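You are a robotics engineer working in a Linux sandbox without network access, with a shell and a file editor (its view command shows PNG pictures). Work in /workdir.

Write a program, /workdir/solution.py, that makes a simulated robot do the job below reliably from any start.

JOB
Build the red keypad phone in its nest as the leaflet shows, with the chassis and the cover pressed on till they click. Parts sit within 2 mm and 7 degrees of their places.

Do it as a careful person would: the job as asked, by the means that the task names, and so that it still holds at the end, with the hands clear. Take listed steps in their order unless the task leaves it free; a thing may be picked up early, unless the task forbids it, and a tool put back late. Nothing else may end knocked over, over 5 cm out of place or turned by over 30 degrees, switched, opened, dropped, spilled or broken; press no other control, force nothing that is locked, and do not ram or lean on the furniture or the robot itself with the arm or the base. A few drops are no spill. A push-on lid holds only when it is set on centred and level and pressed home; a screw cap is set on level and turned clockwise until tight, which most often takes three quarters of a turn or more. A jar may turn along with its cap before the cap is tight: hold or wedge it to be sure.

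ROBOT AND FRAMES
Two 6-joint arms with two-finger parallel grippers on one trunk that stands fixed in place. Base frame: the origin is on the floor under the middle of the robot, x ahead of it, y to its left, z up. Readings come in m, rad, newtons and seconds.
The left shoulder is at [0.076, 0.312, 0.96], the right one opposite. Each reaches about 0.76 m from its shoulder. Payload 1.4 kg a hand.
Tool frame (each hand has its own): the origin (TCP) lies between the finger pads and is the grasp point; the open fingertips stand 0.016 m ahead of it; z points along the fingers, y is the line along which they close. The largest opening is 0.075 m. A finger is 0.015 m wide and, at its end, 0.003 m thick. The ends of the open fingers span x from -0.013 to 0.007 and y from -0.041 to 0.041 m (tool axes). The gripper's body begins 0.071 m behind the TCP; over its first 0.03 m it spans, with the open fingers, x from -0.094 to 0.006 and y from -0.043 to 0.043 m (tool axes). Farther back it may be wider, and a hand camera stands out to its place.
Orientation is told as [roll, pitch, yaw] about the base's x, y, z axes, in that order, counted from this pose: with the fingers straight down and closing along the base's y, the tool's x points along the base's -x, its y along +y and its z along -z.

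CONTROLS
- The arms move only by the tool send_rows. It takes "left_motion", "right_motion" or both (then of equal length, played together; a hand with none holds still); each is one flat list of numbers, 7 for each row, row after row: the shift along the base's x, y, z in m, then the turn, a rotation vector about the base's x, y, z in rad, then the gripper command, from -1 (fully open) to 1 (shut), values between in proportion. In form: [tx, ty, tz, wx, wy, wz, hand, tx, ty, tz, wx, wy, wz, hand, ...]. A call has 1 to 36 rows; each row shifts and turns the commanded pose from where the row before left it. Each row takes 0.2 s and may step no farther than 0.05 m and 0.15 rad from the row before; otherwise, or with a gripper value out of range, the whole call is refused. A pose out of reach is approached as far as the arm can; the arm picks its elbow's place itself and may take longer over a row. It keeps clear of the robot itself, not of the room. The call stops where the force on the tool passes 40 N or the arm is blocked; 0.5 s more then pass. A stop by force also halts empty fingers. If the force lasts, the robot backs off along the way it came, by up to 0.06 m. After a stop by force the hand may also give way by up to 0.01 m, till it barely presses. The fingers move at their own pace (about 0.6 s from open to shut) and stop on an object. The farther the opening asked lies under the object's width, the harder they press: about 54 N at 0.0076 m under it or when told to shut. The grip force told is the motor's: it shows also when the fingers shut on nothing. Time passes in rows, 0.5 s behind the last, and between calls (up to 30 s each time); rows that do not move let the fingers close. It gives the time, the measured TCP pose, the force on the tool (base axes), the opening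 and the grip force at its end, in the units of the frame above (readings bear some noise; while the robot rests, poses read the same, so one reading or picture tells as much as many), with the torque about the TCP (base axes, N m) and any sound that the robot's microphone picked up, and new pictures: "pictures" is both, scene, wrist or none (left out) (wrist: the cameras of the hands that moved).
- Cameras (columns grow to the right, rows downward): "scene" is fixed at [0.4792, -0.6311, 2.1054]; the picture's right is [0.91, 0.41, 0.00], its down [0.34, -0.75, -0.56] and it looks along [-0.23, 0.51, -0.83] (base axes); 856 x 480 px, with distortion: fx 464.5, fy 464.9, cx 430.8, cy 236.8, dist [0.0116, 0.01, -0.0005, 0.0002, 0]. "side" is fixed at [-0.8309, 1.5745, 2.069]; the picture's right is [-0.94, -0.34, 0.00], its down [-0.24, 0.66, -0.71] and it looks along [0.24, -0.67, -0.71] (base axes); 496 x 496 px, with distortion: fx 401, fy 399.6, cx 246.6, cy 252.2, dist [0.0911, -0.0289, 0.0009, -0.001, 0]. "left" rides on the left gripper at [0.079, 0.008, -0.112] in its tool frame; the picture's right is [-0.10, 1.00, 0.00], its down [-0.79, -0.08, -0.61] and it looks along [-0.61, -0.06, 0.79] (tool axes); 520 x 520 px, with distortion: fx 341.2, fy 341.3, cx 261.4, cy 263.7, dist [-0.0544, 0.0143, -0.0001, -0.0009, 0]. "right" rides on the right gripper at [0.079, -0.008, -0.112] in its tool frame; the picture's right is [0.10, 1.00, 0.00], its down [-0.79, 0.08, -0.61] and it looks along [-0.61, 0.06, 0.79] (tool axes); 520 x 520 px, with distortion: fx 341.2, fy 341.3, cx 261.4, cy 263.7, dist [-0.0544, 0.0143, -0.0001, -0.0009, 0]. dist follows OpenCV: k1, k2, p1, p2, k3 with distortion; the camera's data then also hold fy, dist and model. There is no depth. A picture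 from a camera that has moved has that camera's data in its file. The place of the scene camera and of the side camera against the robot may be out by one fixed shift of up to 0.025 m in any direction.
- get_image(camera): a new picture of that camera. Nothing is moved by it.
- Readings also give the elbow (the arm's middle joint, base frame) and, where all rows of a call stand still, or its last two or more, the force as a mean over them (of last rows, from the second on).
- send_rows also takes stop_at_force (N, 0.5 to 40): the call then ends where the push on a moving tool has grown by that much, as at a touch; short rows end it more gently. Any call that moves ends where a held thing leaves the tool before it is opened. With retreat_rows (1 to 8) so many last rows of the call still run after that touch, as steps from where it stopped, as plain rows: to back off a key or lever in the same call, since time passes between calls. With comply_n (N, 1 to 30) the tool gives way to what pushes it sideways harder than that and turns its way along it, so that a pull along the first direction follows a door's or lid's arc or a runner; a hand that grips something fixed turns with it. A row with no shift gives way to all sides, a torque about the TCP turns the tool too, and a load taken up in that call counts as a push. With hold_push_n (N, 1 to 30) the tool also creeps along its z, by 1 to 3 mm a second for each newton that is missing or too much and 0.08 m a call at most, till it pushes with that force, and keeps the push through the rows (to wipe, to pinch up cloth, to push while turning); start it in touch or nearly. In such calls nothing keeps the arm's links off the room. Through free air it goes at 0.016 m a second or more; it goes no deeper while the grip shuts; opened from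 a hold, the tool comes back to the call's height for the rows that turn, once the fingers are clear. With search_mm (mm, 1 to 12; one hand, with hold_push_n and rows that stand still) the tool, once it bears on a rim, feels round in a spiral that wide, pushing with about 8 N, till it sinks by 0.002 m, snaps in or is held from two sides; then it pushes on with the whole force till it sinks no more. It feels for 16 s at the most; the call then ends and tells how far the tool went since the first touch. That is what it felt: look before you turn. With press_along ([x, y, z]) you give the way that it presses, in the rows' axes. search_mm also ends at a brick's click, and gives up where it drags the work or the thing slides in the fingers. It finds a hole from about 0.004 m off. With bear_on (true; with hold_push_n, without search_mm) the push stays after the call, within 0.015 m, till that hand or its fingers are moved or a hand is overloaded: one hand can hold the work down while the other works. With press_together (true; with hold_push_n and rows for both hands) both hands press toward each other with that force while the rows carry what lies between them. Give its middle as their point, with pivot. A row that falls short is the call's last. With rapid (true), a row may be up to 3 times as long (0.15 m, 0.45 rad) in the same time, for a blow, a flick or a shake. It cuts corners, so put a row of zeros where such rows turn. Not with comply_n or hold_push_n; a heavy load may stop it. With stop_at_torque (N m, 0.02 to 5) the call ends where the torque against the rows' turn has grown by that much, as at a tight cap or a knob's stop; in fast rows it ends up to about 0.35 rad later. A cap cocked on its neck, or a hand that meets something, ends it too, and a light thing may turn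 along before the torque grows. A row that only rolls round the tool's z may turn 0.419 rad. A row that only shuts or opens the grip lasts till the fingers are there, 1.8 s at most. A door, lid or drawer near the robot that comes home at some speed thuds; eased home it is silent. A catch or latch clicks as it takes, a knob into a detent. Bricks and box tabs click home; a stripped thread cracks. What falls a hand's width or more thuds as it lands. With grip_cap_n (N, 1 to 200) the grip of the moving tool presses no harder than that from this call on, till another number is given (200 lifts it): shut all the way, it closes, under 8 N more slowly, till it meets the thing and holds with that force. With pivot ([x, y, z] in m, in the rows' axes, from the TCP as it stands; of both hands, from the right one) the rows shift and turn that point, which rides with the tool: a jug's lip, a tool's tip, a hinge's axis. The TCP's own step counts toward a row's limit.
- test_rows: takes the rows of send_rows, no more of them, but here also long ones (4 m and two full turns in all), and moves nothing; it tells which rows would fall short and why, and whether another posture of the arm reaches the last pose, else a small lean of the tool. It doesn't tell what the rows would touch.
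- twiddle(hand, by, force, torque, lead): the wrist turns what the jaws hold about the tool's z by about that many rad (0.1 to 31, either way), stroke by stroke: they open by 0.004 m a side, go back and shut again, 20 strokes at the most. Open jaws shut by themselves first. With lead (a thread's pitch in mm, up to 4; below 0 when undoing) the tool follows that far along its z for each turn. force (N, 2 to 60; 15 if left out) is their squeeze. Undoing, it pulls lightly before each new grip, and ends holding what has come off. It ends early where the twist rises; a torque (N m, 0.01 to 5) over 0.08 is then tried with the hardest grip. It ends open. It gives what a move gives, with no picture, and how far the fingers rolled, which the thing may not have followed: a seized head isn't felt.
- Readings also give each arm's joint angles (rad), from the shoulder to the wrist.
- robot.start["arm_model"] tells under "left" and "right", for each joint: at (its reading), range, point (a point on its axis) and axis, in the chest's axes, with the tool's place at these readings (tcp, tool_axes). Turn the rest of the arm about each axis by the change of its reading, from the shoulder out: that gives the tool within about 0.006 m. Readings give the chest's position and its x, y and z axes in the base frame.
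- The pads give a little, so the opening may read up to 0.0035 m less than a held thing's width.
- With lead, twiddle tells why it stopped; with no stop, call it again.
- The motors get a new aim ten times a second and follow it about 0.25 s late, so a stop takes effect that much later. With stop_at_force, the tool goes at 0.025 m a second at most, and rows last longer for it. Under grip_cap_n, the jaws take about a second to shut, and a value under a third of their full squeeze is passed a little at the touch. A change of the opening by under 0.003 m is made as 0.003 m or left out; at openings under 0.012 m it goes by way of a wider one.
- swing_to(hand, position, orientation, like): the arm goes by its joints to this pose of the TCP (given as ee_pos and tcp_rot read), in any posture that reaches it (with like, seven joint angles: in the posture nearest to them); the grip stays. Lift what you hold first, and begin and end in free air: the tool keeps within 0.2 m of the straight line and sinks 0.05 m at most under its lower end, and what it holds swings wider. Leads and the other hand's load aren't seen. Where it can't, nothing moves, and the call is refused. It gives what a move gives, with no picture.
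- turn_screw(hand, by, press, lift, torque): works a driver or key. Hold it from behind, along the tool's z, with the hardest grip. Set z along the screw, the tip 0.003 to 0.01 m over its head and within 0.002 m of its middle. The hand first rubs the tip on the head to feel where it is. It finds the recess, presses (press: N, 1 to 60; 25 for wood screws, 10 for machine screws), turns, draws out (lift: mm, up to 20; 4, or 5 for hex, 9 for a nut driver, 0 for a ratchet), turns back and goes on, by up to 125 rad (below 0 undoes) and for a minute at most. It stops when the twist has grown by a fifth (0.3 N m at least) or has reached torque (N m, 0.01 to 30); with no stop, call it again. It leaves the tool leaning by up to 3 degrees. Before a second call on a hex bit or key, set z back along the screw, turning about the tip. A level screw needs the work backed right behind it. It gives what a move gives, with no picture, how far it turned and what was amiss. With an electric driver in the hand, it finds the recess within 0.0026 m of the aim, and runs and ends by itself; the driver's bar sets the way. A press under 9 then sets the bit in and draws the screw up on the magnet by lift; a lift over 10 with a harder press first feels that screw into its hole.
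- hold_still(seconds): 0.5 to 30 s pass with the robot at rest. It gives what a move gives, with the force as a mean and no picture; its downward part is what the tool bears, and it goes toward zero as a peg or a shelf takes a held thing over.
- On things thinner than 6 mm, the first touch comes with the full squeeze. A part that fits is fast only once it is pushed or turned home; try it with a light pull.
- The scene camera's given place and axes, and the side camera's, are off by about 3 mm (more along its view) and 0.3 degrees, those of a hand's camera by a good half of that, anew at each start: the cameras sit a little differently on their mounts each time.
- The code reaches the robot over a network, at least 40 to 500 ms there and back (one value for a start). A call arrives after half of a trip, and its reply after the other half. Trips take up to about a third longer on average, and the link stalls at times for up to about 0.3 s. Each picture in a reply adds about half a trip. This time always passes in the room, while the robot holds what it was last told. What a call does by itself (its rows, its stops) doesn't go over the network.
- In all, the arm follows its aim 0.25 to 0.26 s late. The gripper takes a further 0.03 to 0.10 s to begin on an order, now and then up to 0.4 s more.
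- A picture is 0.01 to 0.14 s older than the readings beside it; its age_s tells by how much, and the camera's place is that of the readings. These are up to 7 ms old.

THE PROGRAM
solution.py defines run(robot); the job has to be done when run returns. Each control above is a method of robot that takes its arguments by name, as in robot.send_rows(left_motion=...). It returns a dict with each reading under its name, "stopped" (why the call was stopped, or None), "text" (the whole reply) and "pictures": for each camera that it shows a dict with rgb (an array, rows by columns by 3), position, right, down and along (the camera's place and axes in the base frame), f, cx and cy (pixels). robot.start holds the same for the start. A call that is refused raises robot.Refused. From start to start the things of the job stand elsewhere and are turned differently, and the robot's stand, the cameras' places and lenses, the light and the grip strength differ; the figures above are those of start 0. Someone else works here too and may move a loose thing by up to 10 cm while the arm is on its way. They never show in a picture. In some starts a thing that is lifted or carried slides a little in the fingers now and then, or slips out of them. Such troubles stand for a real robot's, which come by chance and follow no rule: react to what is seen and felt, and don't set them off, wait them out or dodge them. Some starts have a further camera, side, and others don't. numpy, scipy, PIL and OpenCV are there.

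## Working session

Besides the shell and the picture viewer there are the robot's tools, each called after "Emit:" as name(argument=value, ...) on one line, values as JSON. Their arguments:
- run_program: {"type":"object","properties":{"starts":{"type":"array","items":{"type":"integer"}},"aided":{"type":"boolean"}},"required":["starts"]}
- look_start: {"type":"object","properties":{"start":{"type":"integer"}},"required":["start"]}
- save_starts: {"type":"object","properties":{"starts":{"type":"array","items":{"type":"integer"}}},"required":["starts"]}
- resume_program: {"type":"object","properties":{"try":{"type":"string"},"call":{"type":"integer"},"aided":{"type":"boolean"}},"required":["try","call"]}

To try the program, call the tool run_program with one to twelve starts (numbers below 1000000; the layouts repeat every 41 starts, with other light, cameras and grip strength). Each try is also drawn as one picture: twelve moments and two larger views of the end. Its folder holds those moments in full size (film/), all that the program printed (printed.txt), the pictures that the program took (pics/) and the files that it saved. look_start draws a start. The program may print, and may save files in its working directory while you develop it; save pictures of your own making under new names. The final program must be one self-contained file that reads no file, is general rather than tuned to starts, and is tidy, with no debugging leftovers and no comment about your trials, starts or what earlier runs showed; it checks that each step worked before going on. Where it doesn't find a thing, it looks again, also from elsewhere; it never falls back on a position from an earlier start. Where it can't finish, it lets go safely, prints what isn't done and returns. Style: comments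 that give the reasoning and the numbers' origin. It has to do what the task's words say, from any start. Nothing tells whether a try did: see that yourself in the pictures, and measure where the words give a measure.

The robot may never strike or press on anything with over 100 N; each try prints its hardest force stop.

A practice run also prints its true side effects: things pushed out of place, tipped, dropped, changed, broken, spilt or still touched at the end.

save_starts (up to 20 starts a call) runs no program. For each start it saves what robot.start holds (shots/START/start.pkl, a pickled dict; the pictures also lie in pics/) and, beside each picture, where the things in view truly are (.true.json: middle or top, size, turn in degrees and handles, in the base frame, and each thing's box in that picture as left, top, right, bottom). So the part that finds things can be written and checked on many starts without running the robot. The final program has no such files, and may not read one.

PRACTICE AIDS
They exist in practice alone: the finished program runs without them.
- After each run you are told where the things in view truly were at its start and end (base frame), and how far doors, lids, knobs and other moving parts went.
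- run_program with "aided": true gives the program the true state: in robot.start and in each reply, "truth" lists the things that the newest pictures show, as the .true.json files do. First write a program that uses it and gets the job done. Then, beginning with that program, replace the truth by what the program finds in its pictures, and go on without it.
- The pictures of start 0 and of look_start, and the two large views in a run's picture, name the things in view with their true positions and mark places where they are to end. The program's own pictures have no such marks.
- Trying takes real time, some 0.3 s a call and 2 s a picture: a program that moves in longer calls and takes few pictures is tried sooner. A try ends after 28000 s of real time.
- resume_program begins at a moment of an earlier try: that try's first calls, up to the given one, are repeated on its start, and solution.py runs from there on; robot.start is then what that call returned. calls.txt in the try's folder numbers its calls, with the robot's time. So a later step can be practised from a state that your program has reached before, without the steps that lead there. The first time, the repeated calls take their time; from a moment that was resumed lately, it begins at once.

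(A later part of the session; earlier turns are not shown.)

```bash
cd /workdir && cat src/50_world.py src/60_plan.py src/70_job.py
```

```text
# --------------------------------------------------------------- the bench

BENCH_AREA = (0.14, 0.76, -0.52, 0.52)
# Where a hand's camera looks from when it searches: x, y (for the left hand), z and lean.
LOOKOUTS = [(0.24, 0.22, 1.0, -5), (0.36, 0.2, 1.0, 0), (0.46, 0.24, 0.92, 0), (0.53, 0.33, 0.92, 12), (0.5, 0.12, 0.93, 10),
            (0.24, 0.05, 0.97, -5), (0.26, 0.38, 0.97, -5), (0.38, 0.02, 0.95, 0)]
PARKED = (0.27, 0.4, 0.95)
ON_RISER = (0.2, 0.2, 0.05, 0.1, 0.1, 0.3)
LYING = (0, 0, 1.5, 2, 2, 0)            # on the bench, on a mat, or aslant on its edge


class World:
    """What is known of the things on the bench, and the looking that keeps it true."""

    def __init__(self, robot):
        self.arms = {side: Arm(robot, side) for side in ('left', 'right')}
        self.things = {name: Thing(name, shape, flat_pose(0, 0, BENCH_Z)) for name, shape in SHAPES.items()}
        for mat, kit in KITS.items():
            for name, spot in kit.items():
                self[name].put(flat_pose(*np.array([*spot, RISER_TOP[mat]]) * MM), ON_RISER, self[mat])
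        self.known, self.fixes = [], {}

    def __getitem__(self, name):
        return self.things[name]

    def group(self, host):
        """The host and all that it carries."""
        return sorted((thing for thing in self.things.values() if host in thing.chain()), key=lambda thing: thing is not host)

    def park(self, arm):
        x, y, z = PARKED
        arm.travel(pose(tool_axes(0), [x, y * np.sign(arm.pivots[0, 1]), z]), pictures='none')

    def lookout(self, arm, number):
        x, y, z, lean = LOOKOUTS[number]
        arm.travel(pose(tool_axes(0, lean * DEG), [x, y * np.sign(arm.pivots[0, 1]), z]), FULL_OPENING)
        return arm.view()

    def survey(self):
        """Find the mats, the nest, the chassis and the cover."""
        views = []
        for side, arm in self.arms.items():
            self.make_way(arm)
            mine = [self.lookout(arm, number) for number in range(3)]
            settle_camera(mine)
            arm.cast = colour_cast(mine)
            for view in mine:
                view.cast = arm.cast
            self.find(self[side + ' mat'], [(arm, view) for view in mine[:2]], [arm], first=True)
            self.square_up(arm, self[side + ' mat'], mine)
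            views += [(arm, view) for view in mine]
        for name in ('nest', 'chassis', 'battery cover'):
            self.find(self[name], views, list(self.arms.values())[::-1])

    def square_up(self, arm, mat, views):
        """One picture can't tell a turned mat from a turned hand; the hand's way over the mat can."""
        seen = []
        for view in views:
            if self.fix(arm, mat, view, 0.7):
                seen.append((arm.hand.place, view.read))
        if len(seen) > 1:
            true, read = (np.array([complex(*frame[:2, 3]) for frame in frames]) for frames in zip(*seen))
            angle = np.angle(np.vdot(true - true.mean(), read - read.mean()))
            shift = read.mean() - true.mean() * np.exp(1j * angle)
            change = flat_pose(shift.real, shift.imag, 0, angle)
            mat.put(change @ mat.place, SURE)
            arm.hand.place = change @ seen[-1][0]
            arm.learn_error(seen[-1][1])
        arm.note(arm.reply)

    def make_way(self, arm):
        """Park the other arm if it is on this side of its shoulder."""
        for other in self.arms.values():
            if other is not arm and (other.read[1, 3] * np.sign(other.pivots[0, 1]) < 0.33 or other.read[2, 3] < 0.9):
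                self.park(other)

    def find(self, thing, views, arms, first=False):
        """Search the views for the thing, and then new ones from the other lookouts."""
        if self.spot(thing, views, BENCH_AREA, first):
            return
        for number in list(range(3, len(LOOKOUTS))) + [2, 1, 0]:
            for arm in arms:
                self.make_way(arm)
                if self.spot(thing, [(arm, self.lookout(arm, number))], BENCH_AREA, first):
                    return
        raise Trouble(f'the {thing.name} is not to be seen')

    def spot(self, thing, views, area, first=False):
        """Put a loose thing where the views show it best; False if none shows it well."""
        group = self.group(thing)
        others = [other for other in self.known if other not in group]
        cell = np.clip(np.hypot(*thing.shape.size[:2]) / 45, 1 * MM, 5 * MM)
        trials = []
        for arm, view in views:
            arm.hand.put(arm.true_of(view.read), SURE)
            thing.put(flat_pose(0, 0, BENCH_Z), SURE)
            found = sightings(view, group, others, area, cell)
            trials += [(score, place, arm, view) for score, place in found]
        best = None
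        for _, place, arm, view in sorted(trials, key=lambda trial: -trial[0])[:2 if first else 6]:
            for half_turn in (0,) if first else (0, np.pi):
                # Before its first fix a hand's tilt is some degrees out; only then is it fitted too.
                arm.hand.put(arm.true_of(view.read), (5, 5, 5, 4, 4, 2) if first else (0, 0, 2, 0.3, 0.3, 0))
                lying = (1.5, 1.5, 1.5) if thing.name not in (*KITS, 'nest') else (0, 0, 0)
                thing.put(place @ flat_pose(0, 0, lying[0] * MM, half_turn), (40, 40, *lying, 15))
                edges = fit(view, group + others, [arm.hand, thing], (12, 9, 6, 4, 3, 2), group)
                share, count = edges.agreement() if edges else (0, 0)
                merit = share ** 2 * np.sqrt(count)
                note('spot', thing.name, arm.side, thing.place[:3, 3], yaw_of(thing.place) / DEG, share, count)
                if share > 0.6 and count > 30 and (best is None or merit > best[0]):
                    best = merit, thing.place, arm, view, arm.hand.place
        if best is not None:
            _, place, arm, view, arm.hand.place = best
            thing.put(place, SURE if thing.name in (*KITS, 'nest') else LYING)
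            self.known = others + group
            if first:
                arm.learn_error(view.read)
        for arm, _ in views:
            arm.note(arm.reply)
        return best is not None

    def attend(self, arm, root):
        """Take up the hand's error as it was last seen at this root."""
        if (arm.side, root.name) in self.fixes:
            arm.error = self.fixes[arm.side, root.name][1]
            arm.note(arm.reply)

    def look(self, arm, root, part=None):
        """Fix the hand, what it holds and what the root carries by the newest picture; None if it can't."""
        last = self.fixes.get((arm.side, root.name))
        moved = step_between(last[0], arm.read) if last else np.ones(6)
        edges = self.fix(arm, root, arm.view(), min(1, np.linalg.norm(moved[:3]) / 0.4 + np.linalg.norm(moved[3:]) / 6), part)
        if edges:
            arm.learn_error(arm.read)
            self.fixes[arm.side, root.name] = arm.read, arm.error
        return edges

    def fix(self, arm, root, view, far, part=None):
        """Fit a view; far (0 to 1) tells how far the hand has come since its error was last seen."""
        hand, lens = arm.hand, arm.camera.place
        ground = [thing for thing in self.known if root in thing.chain()]
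        tracked = ground + [thing for thing in self.known if hand in thing.chain()]
        if part is not root and part in ground:
            ground.remove(part)
        start = arm.true_of(view.read)
        hand.put(start, np.repeat([1.5 + 9 * far, 0.25 + far], 3))

        def swings():
            yield np.zeros(3)
            if best is None or best[0][1] < (0.6 if far < 0.1 else 0.8):
                hand.place = start
                yield from camera_turns(view, self.known, (4 + 4 * far) * DEG, ground, 2)

        best = None
        for swing in swings():
            hand.place = start @ lens @ pose(turn(swing), np.zeros(3)) @ inverse(lens)
            edges = fit(view, self.known, [hand], (9, 6, 4, 3), ground)
            if edges and (best is None or edges.agreement()[::-1] > best[0]):
                best = edges.agreement()[::-1], hand.place
        if best is None or best[0][0] < 30 or best[0][1] < 0.4:
            hand.place = start
            record(self, arm, root, view, None)
            return None
        hand.place = best[1]
        if part is not None and part is not root:
            slide_to_fit(view, self.known, part)
        edges = fit(view, self.known, [hand] + [thing for thing in tracked if thing.doubt.any()], (3.01, 2.5, 2), tracked)
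        record(self, arm, root, view, edges)
        return edges


# ---------------------------------------------------------------- the job

Step = namedtuple('Step', 'part host seat guide tip across squeeze')
# The leaflet's steps in order. seat: the part's place in its host (mm). guide: how far over the seat
# walls or pins begin to guide it. tip: the fingertips' height over its underside, chosen to clear
# the pocket's wall. across: the axes along which the fingers have room beside it. squeeze: in N.
STEPS = [
    Step('face shell', 'nest', (0, 0, 7.6), 3.4, 1.0, 'y', 20),
    Step('microphone', 'face shell', (53.7, 0, 2.0), 2, 2.1, 'xy', 15),
    Step('earpiece', 'face shell', (-52.9, 0, 2.0), 2, 2.1, 'xy', 15),
    Step('keypad', 'face shell', (23.9, 0, 2.4), 2, 2.1, 'y', 15),
    Step('display', 'face shell', (-23.7, 0, 2.8), 2, 2.1, 'y', 15),
    Step('main board', 'face shell', (0, 0, 7.0), 3, -1.5, 'y', 15),
    Step('chassis', 'face shell', (0, 0, 4.5), 4, 2.0, 'y', 25),
    Step('vibration motor', 'chassis', (-17.9, 0, 7.1), 2, 1.8, 'y', 15),
    Step('torch lamp', 'chassis', (-50.8, 15.6, 7.1), 2, 2.2, 'xy', 15),
    Step('camera', 'chassis', (-50.8, -8.2, 7.1), 2, 2.1, 'x', 15),
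    Step('aerial', 'chassis', (53.7, 0, 7.1), 2, 2.2, 'xy', 15),
    Step('loudspeaker', 'chassis', (-33.1, 0, 7.1), 2, 2.2, 'y', 15),
    Step('test card', 'chassis', (-2.7, 0, 11), 2, -0.8, 'xy', 5),
    Step('small battery', 'chassis', (28, 0, 7.1), 2, 2.4, 'y', 20),
    Step('battery cover', 'chassis', (0, 0, 7.1), 3, 2.0, 'y', 25),
]
CLICKING = ('chassis', 'battery cover')
FINGER_END = 16.3                       # mm ahead of the TCP, where the fingertips touch
Grip = namedtuple('Grip', 'arm hold width cost')


def hold_on(shape, yaw, lean, tip):
    """The hand's frame in a part's frame, with the fingers' patch of contact at the part's middle."""
    x, z = (values.ravel() for values in np.meshgrid(np.arange(-20, 6.1, 0.2), np.arange(FINGER_END, 0, -0.2)))
    # The inner face of a finger: a straight front edge, a flat end and a slanting back edge.
    face = np.c_[x, 0 * x, z][x > -6.3 - 0.73 * (FINGER_END - z)] * MM
    axes = tool_axes(yaw, lean)
    face = face @ axes.T
    lift = tip - face[:, 2].min()
    touching = (face[:, 2] + lift >= 0) & (face[:, 2] + lift <= shape.high[0, 2])
    return pose(axes, [*-face[touching, :2].mean(0), lift])


def grips(arms, shape, start, goal, across, tip):
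    """The grips, best first, with which a hand reaches a part both at the start and at the goal."""
    found = []
    for arm in arms:
        for quarter in range(4):
            # At yaw 0 the fingers close along the part's y.
            if 'yx'[quarter % 2] not in across:
                continue
            for lean in (0, 5, -5, 10, -10, 15, 20, -20, 25, 30, 35, 40):
                hold = hold_on(shape, quarter * np.pi / 2, lean * DEG, tip)
                ends = [frame @ hold for frame in (start, goal)]
                room = 1
                for end in ends + [raised(end, TRAVEL_Z + 0.005 - end[2, 3]) for end in ends]:
                    room = min(room, arm.room(end)) if room > 0.07 else room
                if room > 0.07:
                    cost = (lean / 15) ** 2 + 0.1 / room
                    found.append(Grip(arm, hold, shape.size[1 - quarter % 2], cost))
    return sorted(found, key=lambda grip: grip.cost)


class Job:
    """Picking, placing and pressing, each checked by the hand's camera."""

    def __init__(self, robot):
        self.robot, self.world = robot, World(robot)

    def seat_of(self, step):
        return self.world[step.host].frame @ flat_pose(*np.array(step.seat) * MM)

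    def miss_of(self, step):
        """The part's place against its seat: shifts in mm and turns in degrees."""
        return step_between(self.seat_of(step), self.world[step.part].frame) / UNITS

    def see(self, arm, root, part=None):
        edges = self.world.look(arm, root, part)
        if edges is None:
            raise Trouble(f'the {root.name} is not where it was')
        self.shown = edges.agreement(part) if part else None
        return edges

    def pick(self, step, grip):
        world, arm, part = self.world, grip.arm, self.world[step.part]
        root = part.chain()[-1]
        world.make_way(arm)
        world.attend(arm, root)
        opening = min(grip.width + 0.012, FULL_OPENING)
        arm.travel(raised(part.frame @ grip.hold, 0.025), opening)
        self.see(arm, root, part)
        if self.shown[0] < 0.4:
            raise Lost('it is not where it was')
        arm.adjust(raised(part.frame @ grip.hold, part.shape.high[0, 2] + 0.002))
        self.see(arm, root, part)
        for _ in range(4):
            for _ in range(3):
                target = part.frame @ grip.hold
                tries = arm.reach(target, (1.0, 1.0, 0.4))
                self.see(arm, root, part)
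                miss = arm.miss(part.frame @ grip.hold)
                note('pick', part.name, tries, 'miss', miss, self.shown)
                if (np.abs(miss) < (1.5, 1.8, 0.6)).all():
                    break
            arm.relax(6, 0, grip_cap_n=step.squeeze)
            # The jaws centre the part between them and square it to their faces.
            held = inverse(arm.hand.place) @ part.frame
            held[1, 3] = 0
            part.put(inverse(part.host.frame if part.host else np.eye(4)) @ arm.hand.place @ held, (1, 1, 0.1, 1, 1, 2), part.host)
            self.see(arm, root, part)
            held = inverse(arm.hand.place) @ part.frame
            off = step_between(inverse(grip.hold), held) / UNITS
            note('in hand', off, self.shown, 'opening', (arm.opening - grip.width) / MM, arm.reply[arm.side + '_grip_force'])
            if abs(off[2]) < 0.9 and abs(arm.opening - grip.width) < 2 * MM:
                break
            arm.relax(3, opening)
        across_x = abs(grip.hold[0, 1]) > 0.5
        held[1, 3] = 0
        part.put(held, (0.2, 1, 0.2, 3, 2, 2) if across_x else (1, 0.2, 0.2, 2, 3, 2), arm.hand)

    def place(self, step, arm):
        world, part, nest = self.world, self.world[step.part], self.world['nest']

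        def goal(height):
            return raised(self.seat_of(step), height * MM) @ inverse(part.place)

        def look(word):
            self.see(arm, nest, part)
            note(f'{word:5s}', 'miss', self.miss_of(step), 'slid', step_between(part.expected, part.place) / UNITS,
                 'F', np.array(arm.reply[arm.side + '_force']), 'lag', (arm.aim - arm.read)[:3, 3] / MM, self.shown)
            return self.miss_of(step)

        def is_in(miss):
            return miss[2] < step.guide / 2 and np.abs(miss[:2]).max() < 1.3

        world.attend(arm, nest)
        arm.travel(goal(18))
        look('over')
        for _ in range(CONFIG.get('pecks', 5)):
            for _ in range(3):
                arm.reach(goal(step.guide + 1.5), (0.6, 0.6, 1.0), 4)
                miss = look('hover')
                if np.abs(miss[:2]).max() < 1.0:
                    break
            for number in range(3):
                arm.adjust(goal(-1 if number == 0 else miss[2] - 1.5))
                miss = look('slide' if number else 'down')
                if is_in(miss) or np.abs(miss[:2]).max() > 2.5:
                    break
            if is_in(miss):
                break
        arm.relax(3, arm.opening + 0.006)
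        host = world[step.host]
        part.put(inverse(host.frame) @ raised(part.frame, -max(0, miss[2]) * MM / 2), (1, 1, 0.5, 2, 2, 2), host)
        arm.adjust(raised(arm.hand.place, 0.012))
        look('left')
        part.put(part.place, (0.2, 0.2, 0.1, 0.3, 0.3, 0.3), host)

    def press(self, step, arm):
        """Press the middle of a part with the shut fingertips till it clicks."""
        world, part, nest = self.world, self.world[step.part], self.world['nest']
        top = apply(part.frame, [-2.7 * MM, 0, 0]) + [0, 0, part.shape.size[2]]
        axes = arm.hand.place[:3, :3]
        tips = apply(pose(axes, np.zeros(3)), np.array([[6, 0, FINGER_END], [-6.3, 0, FINGER_END]]) * MM)
        low = tips[tips[:, 2] < tips[:, 2].min() + 0.7 * MM].mean(0)
        touch = pose(axes, top - low)
        arm.adjust(raised(touch, 0.015), pictures='none')
        arm.relax(6, 0, grip_cap_n=20, pictures='none')
        arm.reach(raised(touch, 0.002), (1, 1, 1))
        self.see(arm, nest, part)
        arm.adjust(raised(touch, -0.003))
        self.see(arm, nest, part)
        note('touch', arm.miss(touch), self.miss_of(step))
        for force in CONFIG.get('forces', (10, 20, 30)):
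            part.put(part.place, (0.5, 0.5, 1, 1, 1, 1), part.host)
            reply = arm.send([arm.aim] * 25, hold_push_n=force, press_along=[0, 0, -1])
            self.see(arm, nest, part)
            note('press', force, arm.miss(touch), self.miss_of(step), 'F', np.array(reply[arm.side + '_force']), self.shown)
        arm.adjust(raised(touch, 0.015), FULL_OPENING)
        self.see(arm, nest, part)
        note('pressed', self.miss_of(step), self.shown)
        part.put(part.place, (0.2, 0.2, 0.1, 0.3, 0.3, 0.3), part.host)

    def assemble(self, step):
        part = self.world[step.part]
        choices = grips(self.world.arms.values(), part.shape, part.frame, self.seat_of(step), step.across, step.tip * MM)
        if not choices:
            raise Trouble(f'no hand reaches the {part.name}')
        grip = choices[0]
        note('grip', grip.arm.side, 'xy'[int(abs(grip.hold[0, 1]) < 0.5)], -np.arcsin(grip.hold[2, 0]) / DEG)
        self.pick(step, grip)
        self.place(step, grip.arm)
        if step.part in CLICKING:
            self.press(step, grip.arm)
```

```bash
cd /workdir && cat dev/hooks.py dev/run1.py tools/lib.py tools/looks.py tools/d3.py; ls runs; ls runs/017_start45
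```

```text
# ---- dev hooks
import pickle, os, time, json, traceback
np.set_printoptions(precision=1, suppress=True, linewidth=220, floatmode='fixed')
DEV = dict(calls=0, looks=0, clock=0.0)
def note(*a):
    if a[0] == 'spot' and not CONFIG.get('spots'): return
    with open('log.txt', 'a') as fh:
        print(f"[{DEV['calls']}|{DEV['looks']}|{DEV['clock']:.0f}]", *[f'{x:.2f}' if isinstance(x, (float, np.floating)) else (f'({x[0]:.2f} {x[1]})' if isinstance(x, tuple) else x) for x in a], file=fh)
class Spy:
    def __init__(s, robot): s.r = robot; s.start = robot.start; s.Refused = robot.Refused
    def __getattr__(s, name):
        f = getattr(s.r, name)
        def call(**kw):
            o = f(**kw); DEV['calls'] += 1; DEV['clock'] = o.get('clock') or DEV['clock']
            if o.get('truth'): DEV['truth'] = {t['name']: t for t in o['truth']}
            extra = [l for l in o['text'].split('\n') if not l.startswith(('left_', 'right_', 'clock', 'chest', 'pictures', 'truth', 'taken')) and l.strip() != 'taken' and 'joints allow' not in l]
            if extra: note('   reply:', ' / '.join(extra)[:300])
            with open('replies.pkl', 'ab') as fh: pickle.dump((DEV['calls'], name, kw, {k: v for k, v in o.items() if k != 'pictures'}), fh)
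            return o
        return call
def state_of(world):
    name = lambda t: t.name if t else None
    things = list(world.things.values()) + [t for a in world.arms.values() for t in (a.hand, a.camera)]
    return dict(things={t.name: {**{k: v for k, v in vars(t).items() if k not in ('shape', 'host')}, 'host': name(t.host)} for t in things},
                known=[t.name for t in world.known], world={k: v for k, v in vars(world).items() if k not in ('arms', 'things', 'known')},
                arms={s: {k: v for k, v in vars(a).items() if k not in ('robot', 'hand', 'camera')} for s, a in world.arms.items()})
def load_state(world, st):
    things = {t.name: t for t in list(world.things.values()) + [t for a in world.arms.values() for t in (a.hand, a.camera)]}
    for n, d in st['things'].items(): vars(things[n]).update({**d, 'host': things.get(d['host'])})
    world.known = [things[n] for n in st['known']]; vars(world).update(st['world'])
    for s, d in st['arms'].items(): vars(world.arms[s]).update(d)
def record(world, arm, root, view, edges):
    DEV['looks'] += 1
    os.makedirs('looks', exist_ok=True)
    st = state_of(world)
    for a in st['arms'].values(): a['reply'] = {k: v for k, v in a['reply'].items() if k != 'pictures'}
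    e = None if edges is None else dict(u=view.pixels(edges.in_camera()), r=edges.misses(), w=edges.weight, t=edges.trust, owner=[edges.things[i].name for i in edges.owner])
    pic = dict(rgb=cv2.imencode('.png', view.rgb)[1], f=view.focal[0], fy=view.focal[1], cx=view.centre[0], cy=view.centre[1], dist=view.dist)
    pickle.dump(dict(state=st, side=arm.side, root=root.name, pic=pic, opening=view.opening, read=view.read, edges=e, truth=DEV.get('truth'), calls=DEV['calls']), open(f"looks/{DEV['looks']:03d}.pkl", 'wb'))
    if edges is None or edges.agreement()[0] < 0.6: note('   weak look', root.name, edges and edges.agreement())
def checkpoint(world, index):
    pickle.dump(dict(state=state_of(world), dev=DEV, index=index), open(f'check{index}.pkl', 'wb'))
    note('=== step', index, STEPS[index].part if index < len(STEPS) else 'end')
def begin(robot):
    spy = Spy(robot)
    if CONFIG.get('resume'):
        folder, index = CONFIG['resume']
        spy.start = pickle.load(open(f'/workdir/runs/{folder}/start.pkl', 'rb'))
        ck = pickle.load(open(f'/workdir/runs/{folder}/check{index}.pkl', 'rb')); DEV.update(ck['dev'])
        job = Job(spy); load_state(job.world, ck['state'])
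    else:
        job, index = Job(spy), None
    pickle.dump(spy.start, open('start.pkl', 'wb'))
    return job, index
def run(robot):
    job, index = begin(robot)
    try:
        if index is None:
            job.world.survey(); index = 0
        for i in range(index, CONFIG.get('until', len(STEPS))):
            checkpoint(job.world, i)
            job.assemble(STEPS[i])
        checkpoint(job.world, i + 1)
    except Exception: traceback.print_exc()
import pickle,sys,glob,json,time; sys.path.insert(0,'/workdir/tools')
for f in sorted(glob.glob('/workdir/src/[1-8]*.py')): exec(compile(open(f).read(),f,'exec'))
np.set_printoptions(precision=2,suppress=True,linewidth=200)
def note(*a): pass
def record(*a): pass
def truths(s):
    T={}
    for f in glob.glob(f'/workdir/shots/{s%41}/pics/*.true.json'):
        for t in json.load(open(f))['things']: T[t['name']]=t
    return T
def draw(v,e,sc=2,crop=None):
    im=cv2.resize(v.rgb[...,::-1],None,fx=sc,fy=sc,interpolation=cv2.INTER_CUBIC)
    if e is not None:
        u=v.pixels(e.in_camera()); r=e.misses()
        for a,b,w,t in zip(u,r,e.weight,e.trust):
            c=(0,255,0) if abs(b)<1 and w>.25*t else ((255,0,255) if w>.25*t else (255,255,0))
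            cv2.circle(im,tuple((((a+.5)*sc-.5)*8).astype(int)),4+sc*2,c,-1,cv2.LINE_AA,3)
    if crop: im=im[crop[1]*sc:crop[3]*sc,crop[0]*sc:crop[2]*sc]
    return np.ascontiguousarray(im[::-1,::-1])
def sheet(name,ims,n):
    ims=list(ims)
    while len(ims)%n: ims.append(ims[0]*0)
    cv2.imwrite('/workdir/view/'+name,np.vstack([np.hstack(ims[i:i+n]) for i in range(0,len(ims),n)]))
def replies(run):
    out=[]
    with open(glob.glob(f'/workdir/runs/{run}*')[0]+'/replies.pkl','rb') as f:
        while True:
            try: out.append(pickle.load(f))
            except EOFError: return out
class Fake:
    def __init__(s,st): s.start=st
def fresh(run): return World(Fake(pickle.load(open(glob.glob(f'/workdir/runs/{run}*')[0]+'/start.pkl','rb'))))
_h={}; exec(open('/workdir/dev/hooks.py').read().replace('np.set_printoptions','#'),{**globals()},_h); load_state=_h['load_state']
def look_at(run,n,W=None):
    W=W or fresh(run); L=pickle.load(open(glob.glob(f'/workdir/runs/{run}*')[0]+f'/looks/{n:03d}.pkl','rb')); load_state(W,L['state'])
    arm=W.arms[L['side']]; pic=dict(L['pic']); pic['rgb']=cv2.imdecode(pic['rgb'],1)
    v=View(pic,arm.camera,L['opening']); v.cast=arm.cast; v.read=L['read']
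    return W,arm,v,L
import lib; from lib import *
# usage: looks.py run n1 n2 ... [-c halfsize] [-s scale] [-r] raw
a=sys.argv[1:]; run=glob.glob(f'/workdir/runs/{a[0]}*')[0]; half=130; sc=2; raw='-r' in a; cols=3
if '-c' in a: i=a.index('-c'); half=int(a[i+1]); del a[i:i+2]
if '-s' in a: i=a.index('-s'); sc=int(a[i+1]); del a[i:i+2]
if '-n' in a: i=a.index('-n'); cols=int(a[i+1]); del a[i:i+2]
ims=[]
for n in [x for x in a[1:] if x!='-r']:
    L=pickle.load(open(f'{run}/looks/{int(n):03d}.pkl','rb')); rgb=cv2.imdecode(L['pic']['rgb'],1)
    im=cv2.resize(rgb[...,::-1],None,fx=sc,fy=sc,interpolation=cv2.INTER_CUBIC).copy(); e=L['edges']
    if e and not raw:
        for p,b,w,t in zip(e['u'],e['r'],e['w'],e['t']):
            c=(0,255,0) if abs(b)<1 and w>.25*t else ((255,0,255) if w>.25*t else (255,255,0))
            cv2.circle(im,tuple((((p+.5)*sc-.5)*8).astype(int)),4+sc*2,c,-1,cv2.LINE_AA,3)
    if half<260:
        cx,cy=260,max(half,235); im=im[(cy-half)*sc:(cy+half)*sc,(cx-half)*sc:(cx+half)*sc]
    im=np.ascontiguousarray(im[::-1,::-1]); cv2.putText(im,n,(5,20),0,.7,(0,255,255),2); ims.append(im)
sheet('p.png',ims,min(cols,len(ims)))
import lib; from lib import *
class Fake:
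    def __init__(s,st): s.start=st
NEST={0:(480,59),1:(432,108),10:(492,55),12:(391,-41),2:(385,8),3:(384,61),33:(492,8),5:(390,12),6:(392,-90),7:(438,11),8:(390,-88),9:(450,-35),4:(384,10)}
for s,(nx,ny) in NEST.items():
    T=truths(s); W=World(Fake(pickle.load(open(f'shots/{s}/start.pkl','rb'))))
    for m,ref in(('left mat','main board'),('right mat','small battery')):
        W[m].place=flat_pose(*T[ref]['centre'][:2],BENCH_Z,T[ref]['yaw']*DEG)@flat_pose(*(-np.array(KITS[m][ref])*MM),0)
    for n in('chassis','battery cover'): W[n].place=flat_pose(*T[n]['centre'][:2],BENCH_Z,T[n]['yaw']*DEG)
    W['nest'].place=flat_pose(nx*MM,ny*MM,BENCH_Z,-np.pi/2); out=[]; t0=time.time()
    for st in STEPS:
        p=W[st.part]; goal=W[st.host].frame@flat_pose(*np.array(st.seat)*MM)
        g=grips(W.arms.values(),p.shape,p.frame,goal,st.across,st.tip*MM)
        if g: h=g[0].hold; out.append(f"{st.part.split()[-1][:4]}:{g[0].arm.side[0]}{'x' if abs(h[0,1])>.5 else 'y'}{np.arcsin(h[2,0])/DEG*-1:.0f}")
        else: out.append(f"{st.part.split()[-1][:4]}:NONE")
        p.put(flat_pose(*np.array(st.seat)*MM),SURE,W[st.host])
    print(f'{s:2d} {time.time()-t0:.0f}s',' '.join(out))
004_start0
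005_start0
006_start4
007_start11
008_start4
009_start0
009_start1
009_start10
009_start12
009_start2
009_start3
009_start33
009_start5
009_start6
009_start7
009_start8
009_start9
010_start7
011_start4
012_start4
013_start5
014_start3
015_start4
016_start45
017_start45
017_start7
018_start4
018_start5
019_start4
020_start4
calls.txt
check0.pkl
check1.pkl
check2.pkl
check3.pkl
check4.pkl
check5.pkl
check6.pkl
check7.pkl
film
film.png
log.txt
looks
pics
printed.txt
replies.pkl
solution.py
start.pkl
```

```bash
cd /workdir && grep -v "stops so far" runs/017_start45/log.txt | cut -c1-220 | head -120
```

```text
[8|6|27] === step 0 face shell
[8|6|27] grip left y -0.00
[17|9|75] pick face shell 5 miss [-0.6 -0.5 -0.5] (0.97 437)
[19|10|79] in hand [-0.4 -0.2  1.1 -1.3 -0.3  0.3] (0.94 407) opening -0.70 15.60
[27|11|88] pick face shell 5 miss [ 2.7 -0.3 -0.9] (0.96 441)
[33|12|95] pick face shell 5 miss [-0.9 -0.2  0.9] (0.97 434)
[37|13|100] pick face shell 3 miss [-0.2  0.4 -0.2] (0.97 436)
[39|14|104] in hand [-0.1 -0.1  0.3  0.2 -0.2  0.1] (0.97 422) opening -0.70 17.60
[40|15|109] over  miss [ 2.4  1.5 18.1  0.4  0.1 -0.3] slid [ 0.0 -0.1  0.0  0.2  0.0 -0.0] F [ 0.4 -0.7  0.9] lag [-2.4  1.7 -2.8] (0.97 415)
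[45|16|114] hover miss [-0.6 -1.3  3.3 -0.0  0.4 -0.2] slid [ 0.0 -0.1 -0.0  0.0 -0.1  0.0] F [-0.6  1.1 -0.3] lag [ 1.0 -1.6  2.0] (0.96 418)
[49|17|119] hover miss [ 1.4 -0.9  5.7 -0.1  0.3  0.0] slid [ 0.0 -0.1 -0.0  0.1 -0.0  0.0] F [ 0.0 -0.1  0.2] lag [-0.4  1.5 -0.8] (0.97 416)
[54|18|125] hover miss [ 0.2  0.7  4.0 -0.1 -0.0 -0.2] slid [ 0.0 -0.1 -0.0  0.1 -0.1  0.0] F [-3.1  2.8  0.3] lag [-0.7  2.2 -2.6] (0.97 419)
[55|19|127] down  miss [-0.4  0.1  0.0  0.1 -0.1 -0.1] slid [ 0.0 -0.1  0.0  0.1 -0.1  0.0] F [-0.9  2.2  1.8] lag [-1.2  2.0 -4.0] (0.84 365)
[58|20|131] left  miss [-0.4  0.1 -0.0  0.2 -0.1 -0.1] slid [-0.5  0.1 -0.0  0.1  0.1  0.1] F [-0.8  0.3 -0.1] lag [ 1.2 -1.0  4.6] (0.90 394)
[58|20|131] === step 1 microphone
[58|20|131] grip left x 5.00
[65|23|145] pick microphone 4 miss [-0.7  0.8 -0.2] (0.99 84)
[67|24|149] in hand [ 0.5 -0.1  0.2 -0.0  0.2 -0.1] (0.78 28) opening -1.20 41.10
[68|25|154] over  miss [-1.0  1.0 22.4  0.9 -0.5 -0.2] slid [0.0 0.3 0.0 0.1 0.2 0.0] F [-0.3  0.6  0.2] lag [-0.8  0.8 -4.3] (0.76 23)
[73|26|160] hover miss [-0.6 -3.8  2.7  2.2  0.1 -0.2] slid [ 0.0 -1.6 -0.0  2.5 -0.0  0.0] F [ 1.0 -0.4 -0.9] lag [ 2.6 -0.4  4.0] (0.49 20)
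[75|27|162] hover miss [ 0.1  1.9  4.4 -2.1  0.2 -0.1] slid [ 0.0  0.4  0.0 -0.1  0.1  0.0] F [-6.9  4.6 -0.3] lag [ 1.7  1.3 -0.7] (0.75 23)
[80|28|168] hover miss [-0.7  1.6  5.0  0.4 -0.3  0.2] slid [0.0 0.4 0.0 0.0 0.1 0.0] F [0.9 0.0 0.0] lag [ 0.8 -0.6  4.1] (0.73 22)
[81|29|170] down  miss [-0.1  1.2  2.2  0.3 -0.0 -0.1] slid [0.0 0.3 0.0 0.2 0.1 0.0] F [-1.6  1.6  1.0] lag [-1.6 -1.2 -3.9] (0.74 22)
[82|30|172] slide miss [ 0.2  0.4  0.4 -0.2  0.0  0.1] slid [0.0 0.3 0.0 0.0 0.1 0.0] F [-1.6  2.4  0.3] lag [-2.1 -0.6 -3.6] (0.89 24)
[85|31|176] left  miss [-0.4 -0.3  0.1 -0.4  0.1 -0.2] slid [-0.3 -1.2 -0.2 -0.3  0.1 -0.4] F [-0.4  1.0 -0.5] lag [ 1.2 -2.1  4.2] (0.75 59)
[85|31|176] === step 2 earpiece
[85|31|176] grip left y -0.00
[92|34|193] pick earpiece 4 miss [-0.0 -0.2 -0.2] (0.98 94)
[94|35|197] in hand [ 0.4 -0.1 -1.0  0.3 -0.3 -0.3] (0.97 50) opening -0.90 16.20
[102|36|206] pick earpiece 5 miss [-0.0  0.9  0.7] (1.00 97)
[105|37|209] pick earpiece 2 miss [ 0.4 -0.4 -0.6] (0.97 92)
[111|38|216] pick earpiece 5 miss [ 0.5  0.8 -0.6] (1.00 96)
[113|39|220] in hand [ 0.3 -0.1  0.6 -0.4  0.1 -0.1] (0.95 47) opening -0.60 12.60
[114|40|224] over  miss [ 0.6  2.4 24.4 -0.1 -1.2 -0.2] slid [ 0.0 -0.0  0.0  0.2 -0.8 -0.2] F [0.1 0.1 0.6] lag [-0.4 -0.3 -3.8] (0.89 57)
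[119|41|231] hover miss [ 1.1 -0.5  4.7  0.1 -1.3  0.2] slid [ 0.1 -0.0  0.0  0.2 -1.8  0.1] F [ 1.3 -1.8  0.1] lag [1.8 0.2 2.3] (0.96 50)
[123|42|235] hover miss [-0.4  1.1  3.7 -0.1  1.4 -0.0] slid [-0.1 -0.0  0.0  0.2 -0.5 -0.0] F [-1.8  1.0  0.2] lag [-0.3 -0.7 -2.0] (0.78 30)
[128|43|241] hover miss [-2.0 -1.5  2.1 -0.0  0.7 -0.1] slid [-0.1 -0.0  0.0  0.3 -0.2 -0.1] F [-1.7  0.8  0.7] lag [-0.9 -1.2  0.3] (0.86 38)
[129|44|242] down  miss [ 0.1 -0.2  1.1  0.1  0.1 -0.1] slid [-0.1 -0.0 -0.0  0.2 -0.2 -0.1] F [-0.9  0.8  1.4] lag [-0.6  0.2 -4.4] (0.89 42)
[130|45|244] slide miss [ 0.1 -0.1  1.0  0.3 -0.1 -0.2] slid [-0.1 -0.0  0.0  0.3 -0.3 -0.2] F [-1.3  1.0  2.4] lag [-0.2  0.1 -5.4] (0.95 48)
[133|46|249] left  miss [-0.0 -0.1  0.7 -0.0 -1.1  0.0] slid [-0.6  0.1 -0.1 -0.2 -0.9  0.4] F [-0.2  0.3 -0.1] lag [0.3 0.3 3.2] (0.70 71)
[133|46|249] === step 3 keypad
[133|46|249] grip left y -0.00
[139|49|260] pick keypad 3 miss [ 1.5 -0.8 -0.6] (1.00 186)
[144|50|265] pick keypad 4 miss [ 0.3 -0.3  0.3] (0.99 185)
[146|51|269] in hand [ 0.6 -0.1 -0.0  0.2 -0.2  0.2] (0.99 151) opening -0.80 11.50
[147|52|274] over  miss [ 1.8  0.2 21.0  0.4  0.1 -0.2] slid [-0.1 -0.1  0.0  0.0  0.3 -0.1] F [-0.3  0.3  0.7] lag [-0.5  1.6 -4.3] (0.95 133)
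[152|53|281] hover miss [ 0.2 -0.7  5.0  0.0 -0.5  0.0] slid [-0.0 -0.1  0.0  0.0 -0.1  0.0] F [-1.5  2.9  0.2] lag [ 1.4 -1.0  3.4] (0.99 149)
[153|54|284] down  miss [ 1.0  1.0  1.3  0.5 -0.4  0.0] slid [-0.0 -0.1  0.0  0.1 -0.0  0.0] F [-1.6  1.2 -0.1] lag [ 1.0  0.6 -2.4] (1.00 152)
[154|55|286] slide miss [ 0.8  0.6  0.1  0.2 -0.2 -0.0] slid [ 0.0 -0.1  0.0 -0.0 -0.1  0.0] F [-1.6  0.6  0.3] lag [-1.2  1.9 -2.7] (1.00 152)
[157|56|291] left  miss [-0.7 -0.2 -0.1  0.3  0.5  0.1] slid [-1.8 -1.2 -0.7  0.1  0.7  0.1] F [ 0.4 -0.4 -1.3] lag [ 0.9 -0.1  5.3] (1.00 172)
[157|56|291] === step 4 display
[157|56|291] grip left y -0.00
[165|59|306] pick display 5 miss [-0.1  0.8 -0.4] (0.99 142)
[167|60|310] in hand [ 0.2 -0.1  0.6  0.5 -0.6 -0.2] (0.99 108) opening -0.70 15.40
[168|61|315] over  miss [-0.1  1.3 20.4  0.4 -0.2 -0.5] slid [-0.1 -0.1  0.0  0.1  0.1 -0.1] F [0.5 0.8 0.9] lag [-1.0 -0.1 -1.1] (0.91 97)
[171|62|319] hover miss [-0.1 -0.2  2.1  0.0 -0.2  0.2] slid [-0.0 -0.1  0.0  0.3 -0.4  0.1] F [-1.4  2.2  0.0] lag [-0.0 -1.0 -1.2] (0.99 108)
[172|63|322] down  miss [ 1.4  2.0  1.1  0.3 -0.2 -0.1] slid [-0.1 -0.1  0.0  0.1 -0.1  0.0] F [-1.4  0.7  0.0] lag [-0.4 -0.3 -2.5] (0.99 94)
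[173|64|324] slide miss [ 1.3  1.7  0.5  0.2 -0.3 -0.0] slid [-0.1 -0.1  0.0  0.1 -0.2  0.1] F [ 1.5 -1.6  1.6] lag [-3.7  2.0 -4.1] (0.98 107)
[174|65|326] slide miss [ 1.2  1.6  0.4  0.3 -0.4 -0.0] slid [-0.1 -0.1  0.0  0.2 -0.2  0.1] F [-1.4  1.0  1.5] lag [-4.9  2.8 -4.9] (0.99 108)
[178|66|330] hover miss [ 0.4 -0.7  3.0 -0.1 -0.6 -0.0] slid [ 0.1 -0.1  0.0  0.2 -1.0  0.0] F [ 0.1 -0.6 -0.2] lag [ 0.9 -1.6  1.7] (0.93 78)
[179|67|332] down  miss [-0.2 -0.5  0.5  0.0  0.5  0.1] slid [-0.0 -0.1  0.0  0.2 -0.3  0.1] F [-1.9  2.3  0.7] lag [-0.0 -0.3 -3.8] (0.99 108)
[182|68|337] left  miss [-0.5 -0.2  1.0  1.2  0.3  0.4] slid [-1.1 -0.7 -0.3  1.0 -0.2  0.4] F [-0.9  1.0 -0.3] lag [ 0.8 -0.6  3.4] (0.92 123)
[182|68|337] === step 5 main board
[182|68|337] grip left y -0.00
[187|71|348] pick main board 2 miss [0.1 0.5 0.5] (0.94 262)
[189|72|352] in hand [ 0.4 -0.2 -0.1 -0.0 -0.4  0.4] (0.96 232) opening -0.50 12.40
[190|73|356] over  miss [-0.5 -0.7 22.0  0.3 -0.2 -0.4] slid [-0.1 -0.1  0.0  0.1  0.1 -0.1] F [-0.1  0.1  0.3] lag [-0.4 -0.8 -3.7] (0.98 230)
[195|74|363] hover miss [ 0.1 -1.0  4.7 -0.1  0.1  0.1] slid [-0.1 -0.1  0.1  0.2  0.1 -0.0] F [-1.0 -0.5 -0.4] lag [ 3.2 -1.6  3.1] (0.96 228)
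[200|75|369] hover miss [-0.5  0.1  4.2  0.1 -0.4 -0.0] slid [ 0.0 -0.1  0.0  0.2 -0.2 -0.0] F [ 0.2 -0.6 -0.7] lag [ 2.2 -1.6  4.2] (0.98 231)
[201|76|371] down  miss [ 0.3  1.3  2.5 -0.4  0.3  0.5] slid [-0.0 -0.1  0.0 -0.3 -0.0 -0.0] F [-0.4  0.7  0.6] lag [ 0.1 -0.3 -2.6] (0.98 219)
[202|77|373] slide miss [ 1.6  2.2  2.3  0.3 -0.4 -0.0] slid [ 0.0 -0.2  0.0 -0.4 -0.2 -0.1] F [ 1.2 -2.4  1.5] lag [-0.8  0.2 -0.2] (0.96 223)
[203|78|376] slide miss [-0.2 -0.1  0.6  0.1  0.3 -0.1] slid [-0.1 -0.1  0.1 -0.1 -0.1 -0.1] F [-0.8  0.4  0.4] lag [-2.2  1.8 -2.9] (0.96 162)
[206|79|380] left  miss [-0.2 -0.0 -0.3  0.0  0.2 -0.3] slid [-0.3 -0.3 -0.1 -0.1 -0.1 -0.1] F [ 1.5 -2.0  0.3] lag [-0.5 -0.6  2.9] (0.95 172)
[206|79|380] === step 6 chassis
[206|79|380] grip left y -0.00
[210|82|393] pick chassis 1 miss [-0.1 -0.7 -0.1] (0.73 301)
[212|83|396] in hand [-0.0 -0.2 -0.0 -0.4 -0.2  0.2] (0.73 295) opening -0.50 22.00
[213|84|403] over  miss [ 1.8 -1.2 20.5  0.5 -0.0 -0.5] slid [-0.1 -0.1  0.0  0.3  0.1  0.1] F [ 0.8 -2.3 -0.7] lag [ 0.0  1.1 -2.2] (0.68 264)
[218|85|410] hover miss [-1.1  1.8  6.1  0.1 -0.2  0.0] slid [-0.1 -0.1  0.0  0.2 -0.0  0.1] F [-0.5  1.4  0.0] lag [-0.2 -1.4  0.1] (0.66 244)
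[223|86|416] hover miss [-0.1 -0.5  4.3  0.4 -0.1 -0.0] slid [-0.1 -0.0 -0.0  0.5  0.0  0.1] F [ 0.6 -0.6 -1.0] lag [-0.1 -0.4  2.1] (0.64 238)
[224|87|419] down  miss [ 1.1  0.1  0.7 -0.2  0.2 -0.1] slid [-0.1 -0.1  0.0  0.2  0.2  0.1] F [-2.2  1.7  0.6] lag [ 1.0  0.2 -1.4] (0.65 247)
[227|88|425] left  miss [ 1.0  0.1  0.3 -0.2 -0.6 -0.3] slid [-0.4  0.1 -0.1 -0.1 -0.8 -0.1] F [-0.1  0.6 -0.5] lag [ 0.9 -1.3  5.1] (0.73 258)
[234|90|440] touch [-0.4  0.5 -0.7] [ 1.0  0.1  0.3 -0.2 -0.5 -0.3]
[235|91|446] press 10 [-0.4  1.2 -1.3] [ 0.9  0.6 -0.2 -0.3 -0.4 -0.4] F [-1.8 -0.1 10.7] (0.66 158)
[236|92|453] press 20 [-0.8  1.3 -1.5] [ 1.0  0.9 -0.3 -0.5 -0.2 -0.4] F [-3.4  0.0 20.7] (0.63 154)
[237|92|459]    reply: heard: snap
[237|93|459] press 30 [-0.9  0.8 -2.6] [ 0.9  0.5 -1.1 -0.3 -0.2 -0.3] F [-7.1  3.6 30.1] (0.63 144)
[238|94|461] pressed [ 0.8 -0.0 -0.5  0.1 -0.5 -0.3] (0.67 194)
[238|94|461] === step 7 vibration motor
[238|94|461] grip right y -0.00
[246|97|480] pick vibration motor 4 miss [-1.3  0.3  0.1] (0.94 80)
[248|98|484] in hand [ 0.4  0.0 -0.0  0.1 -0.0  0.3] (0.84 60) opening -1.00 16.80
[249|99|489]    weak look nest (0.48 221)
[249|99|489] over  miss [ 5.3  4.3 19.0 -0.3 -0.0  0.3] slid [ 0.0  0.0  0.0  0.1 -0.1  0.2] F [ 0.0 -0.1  1.0] lag [-1.4 -1.3 -3.7] (0.79 65)
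[254|100|498]    weak look nest None
```

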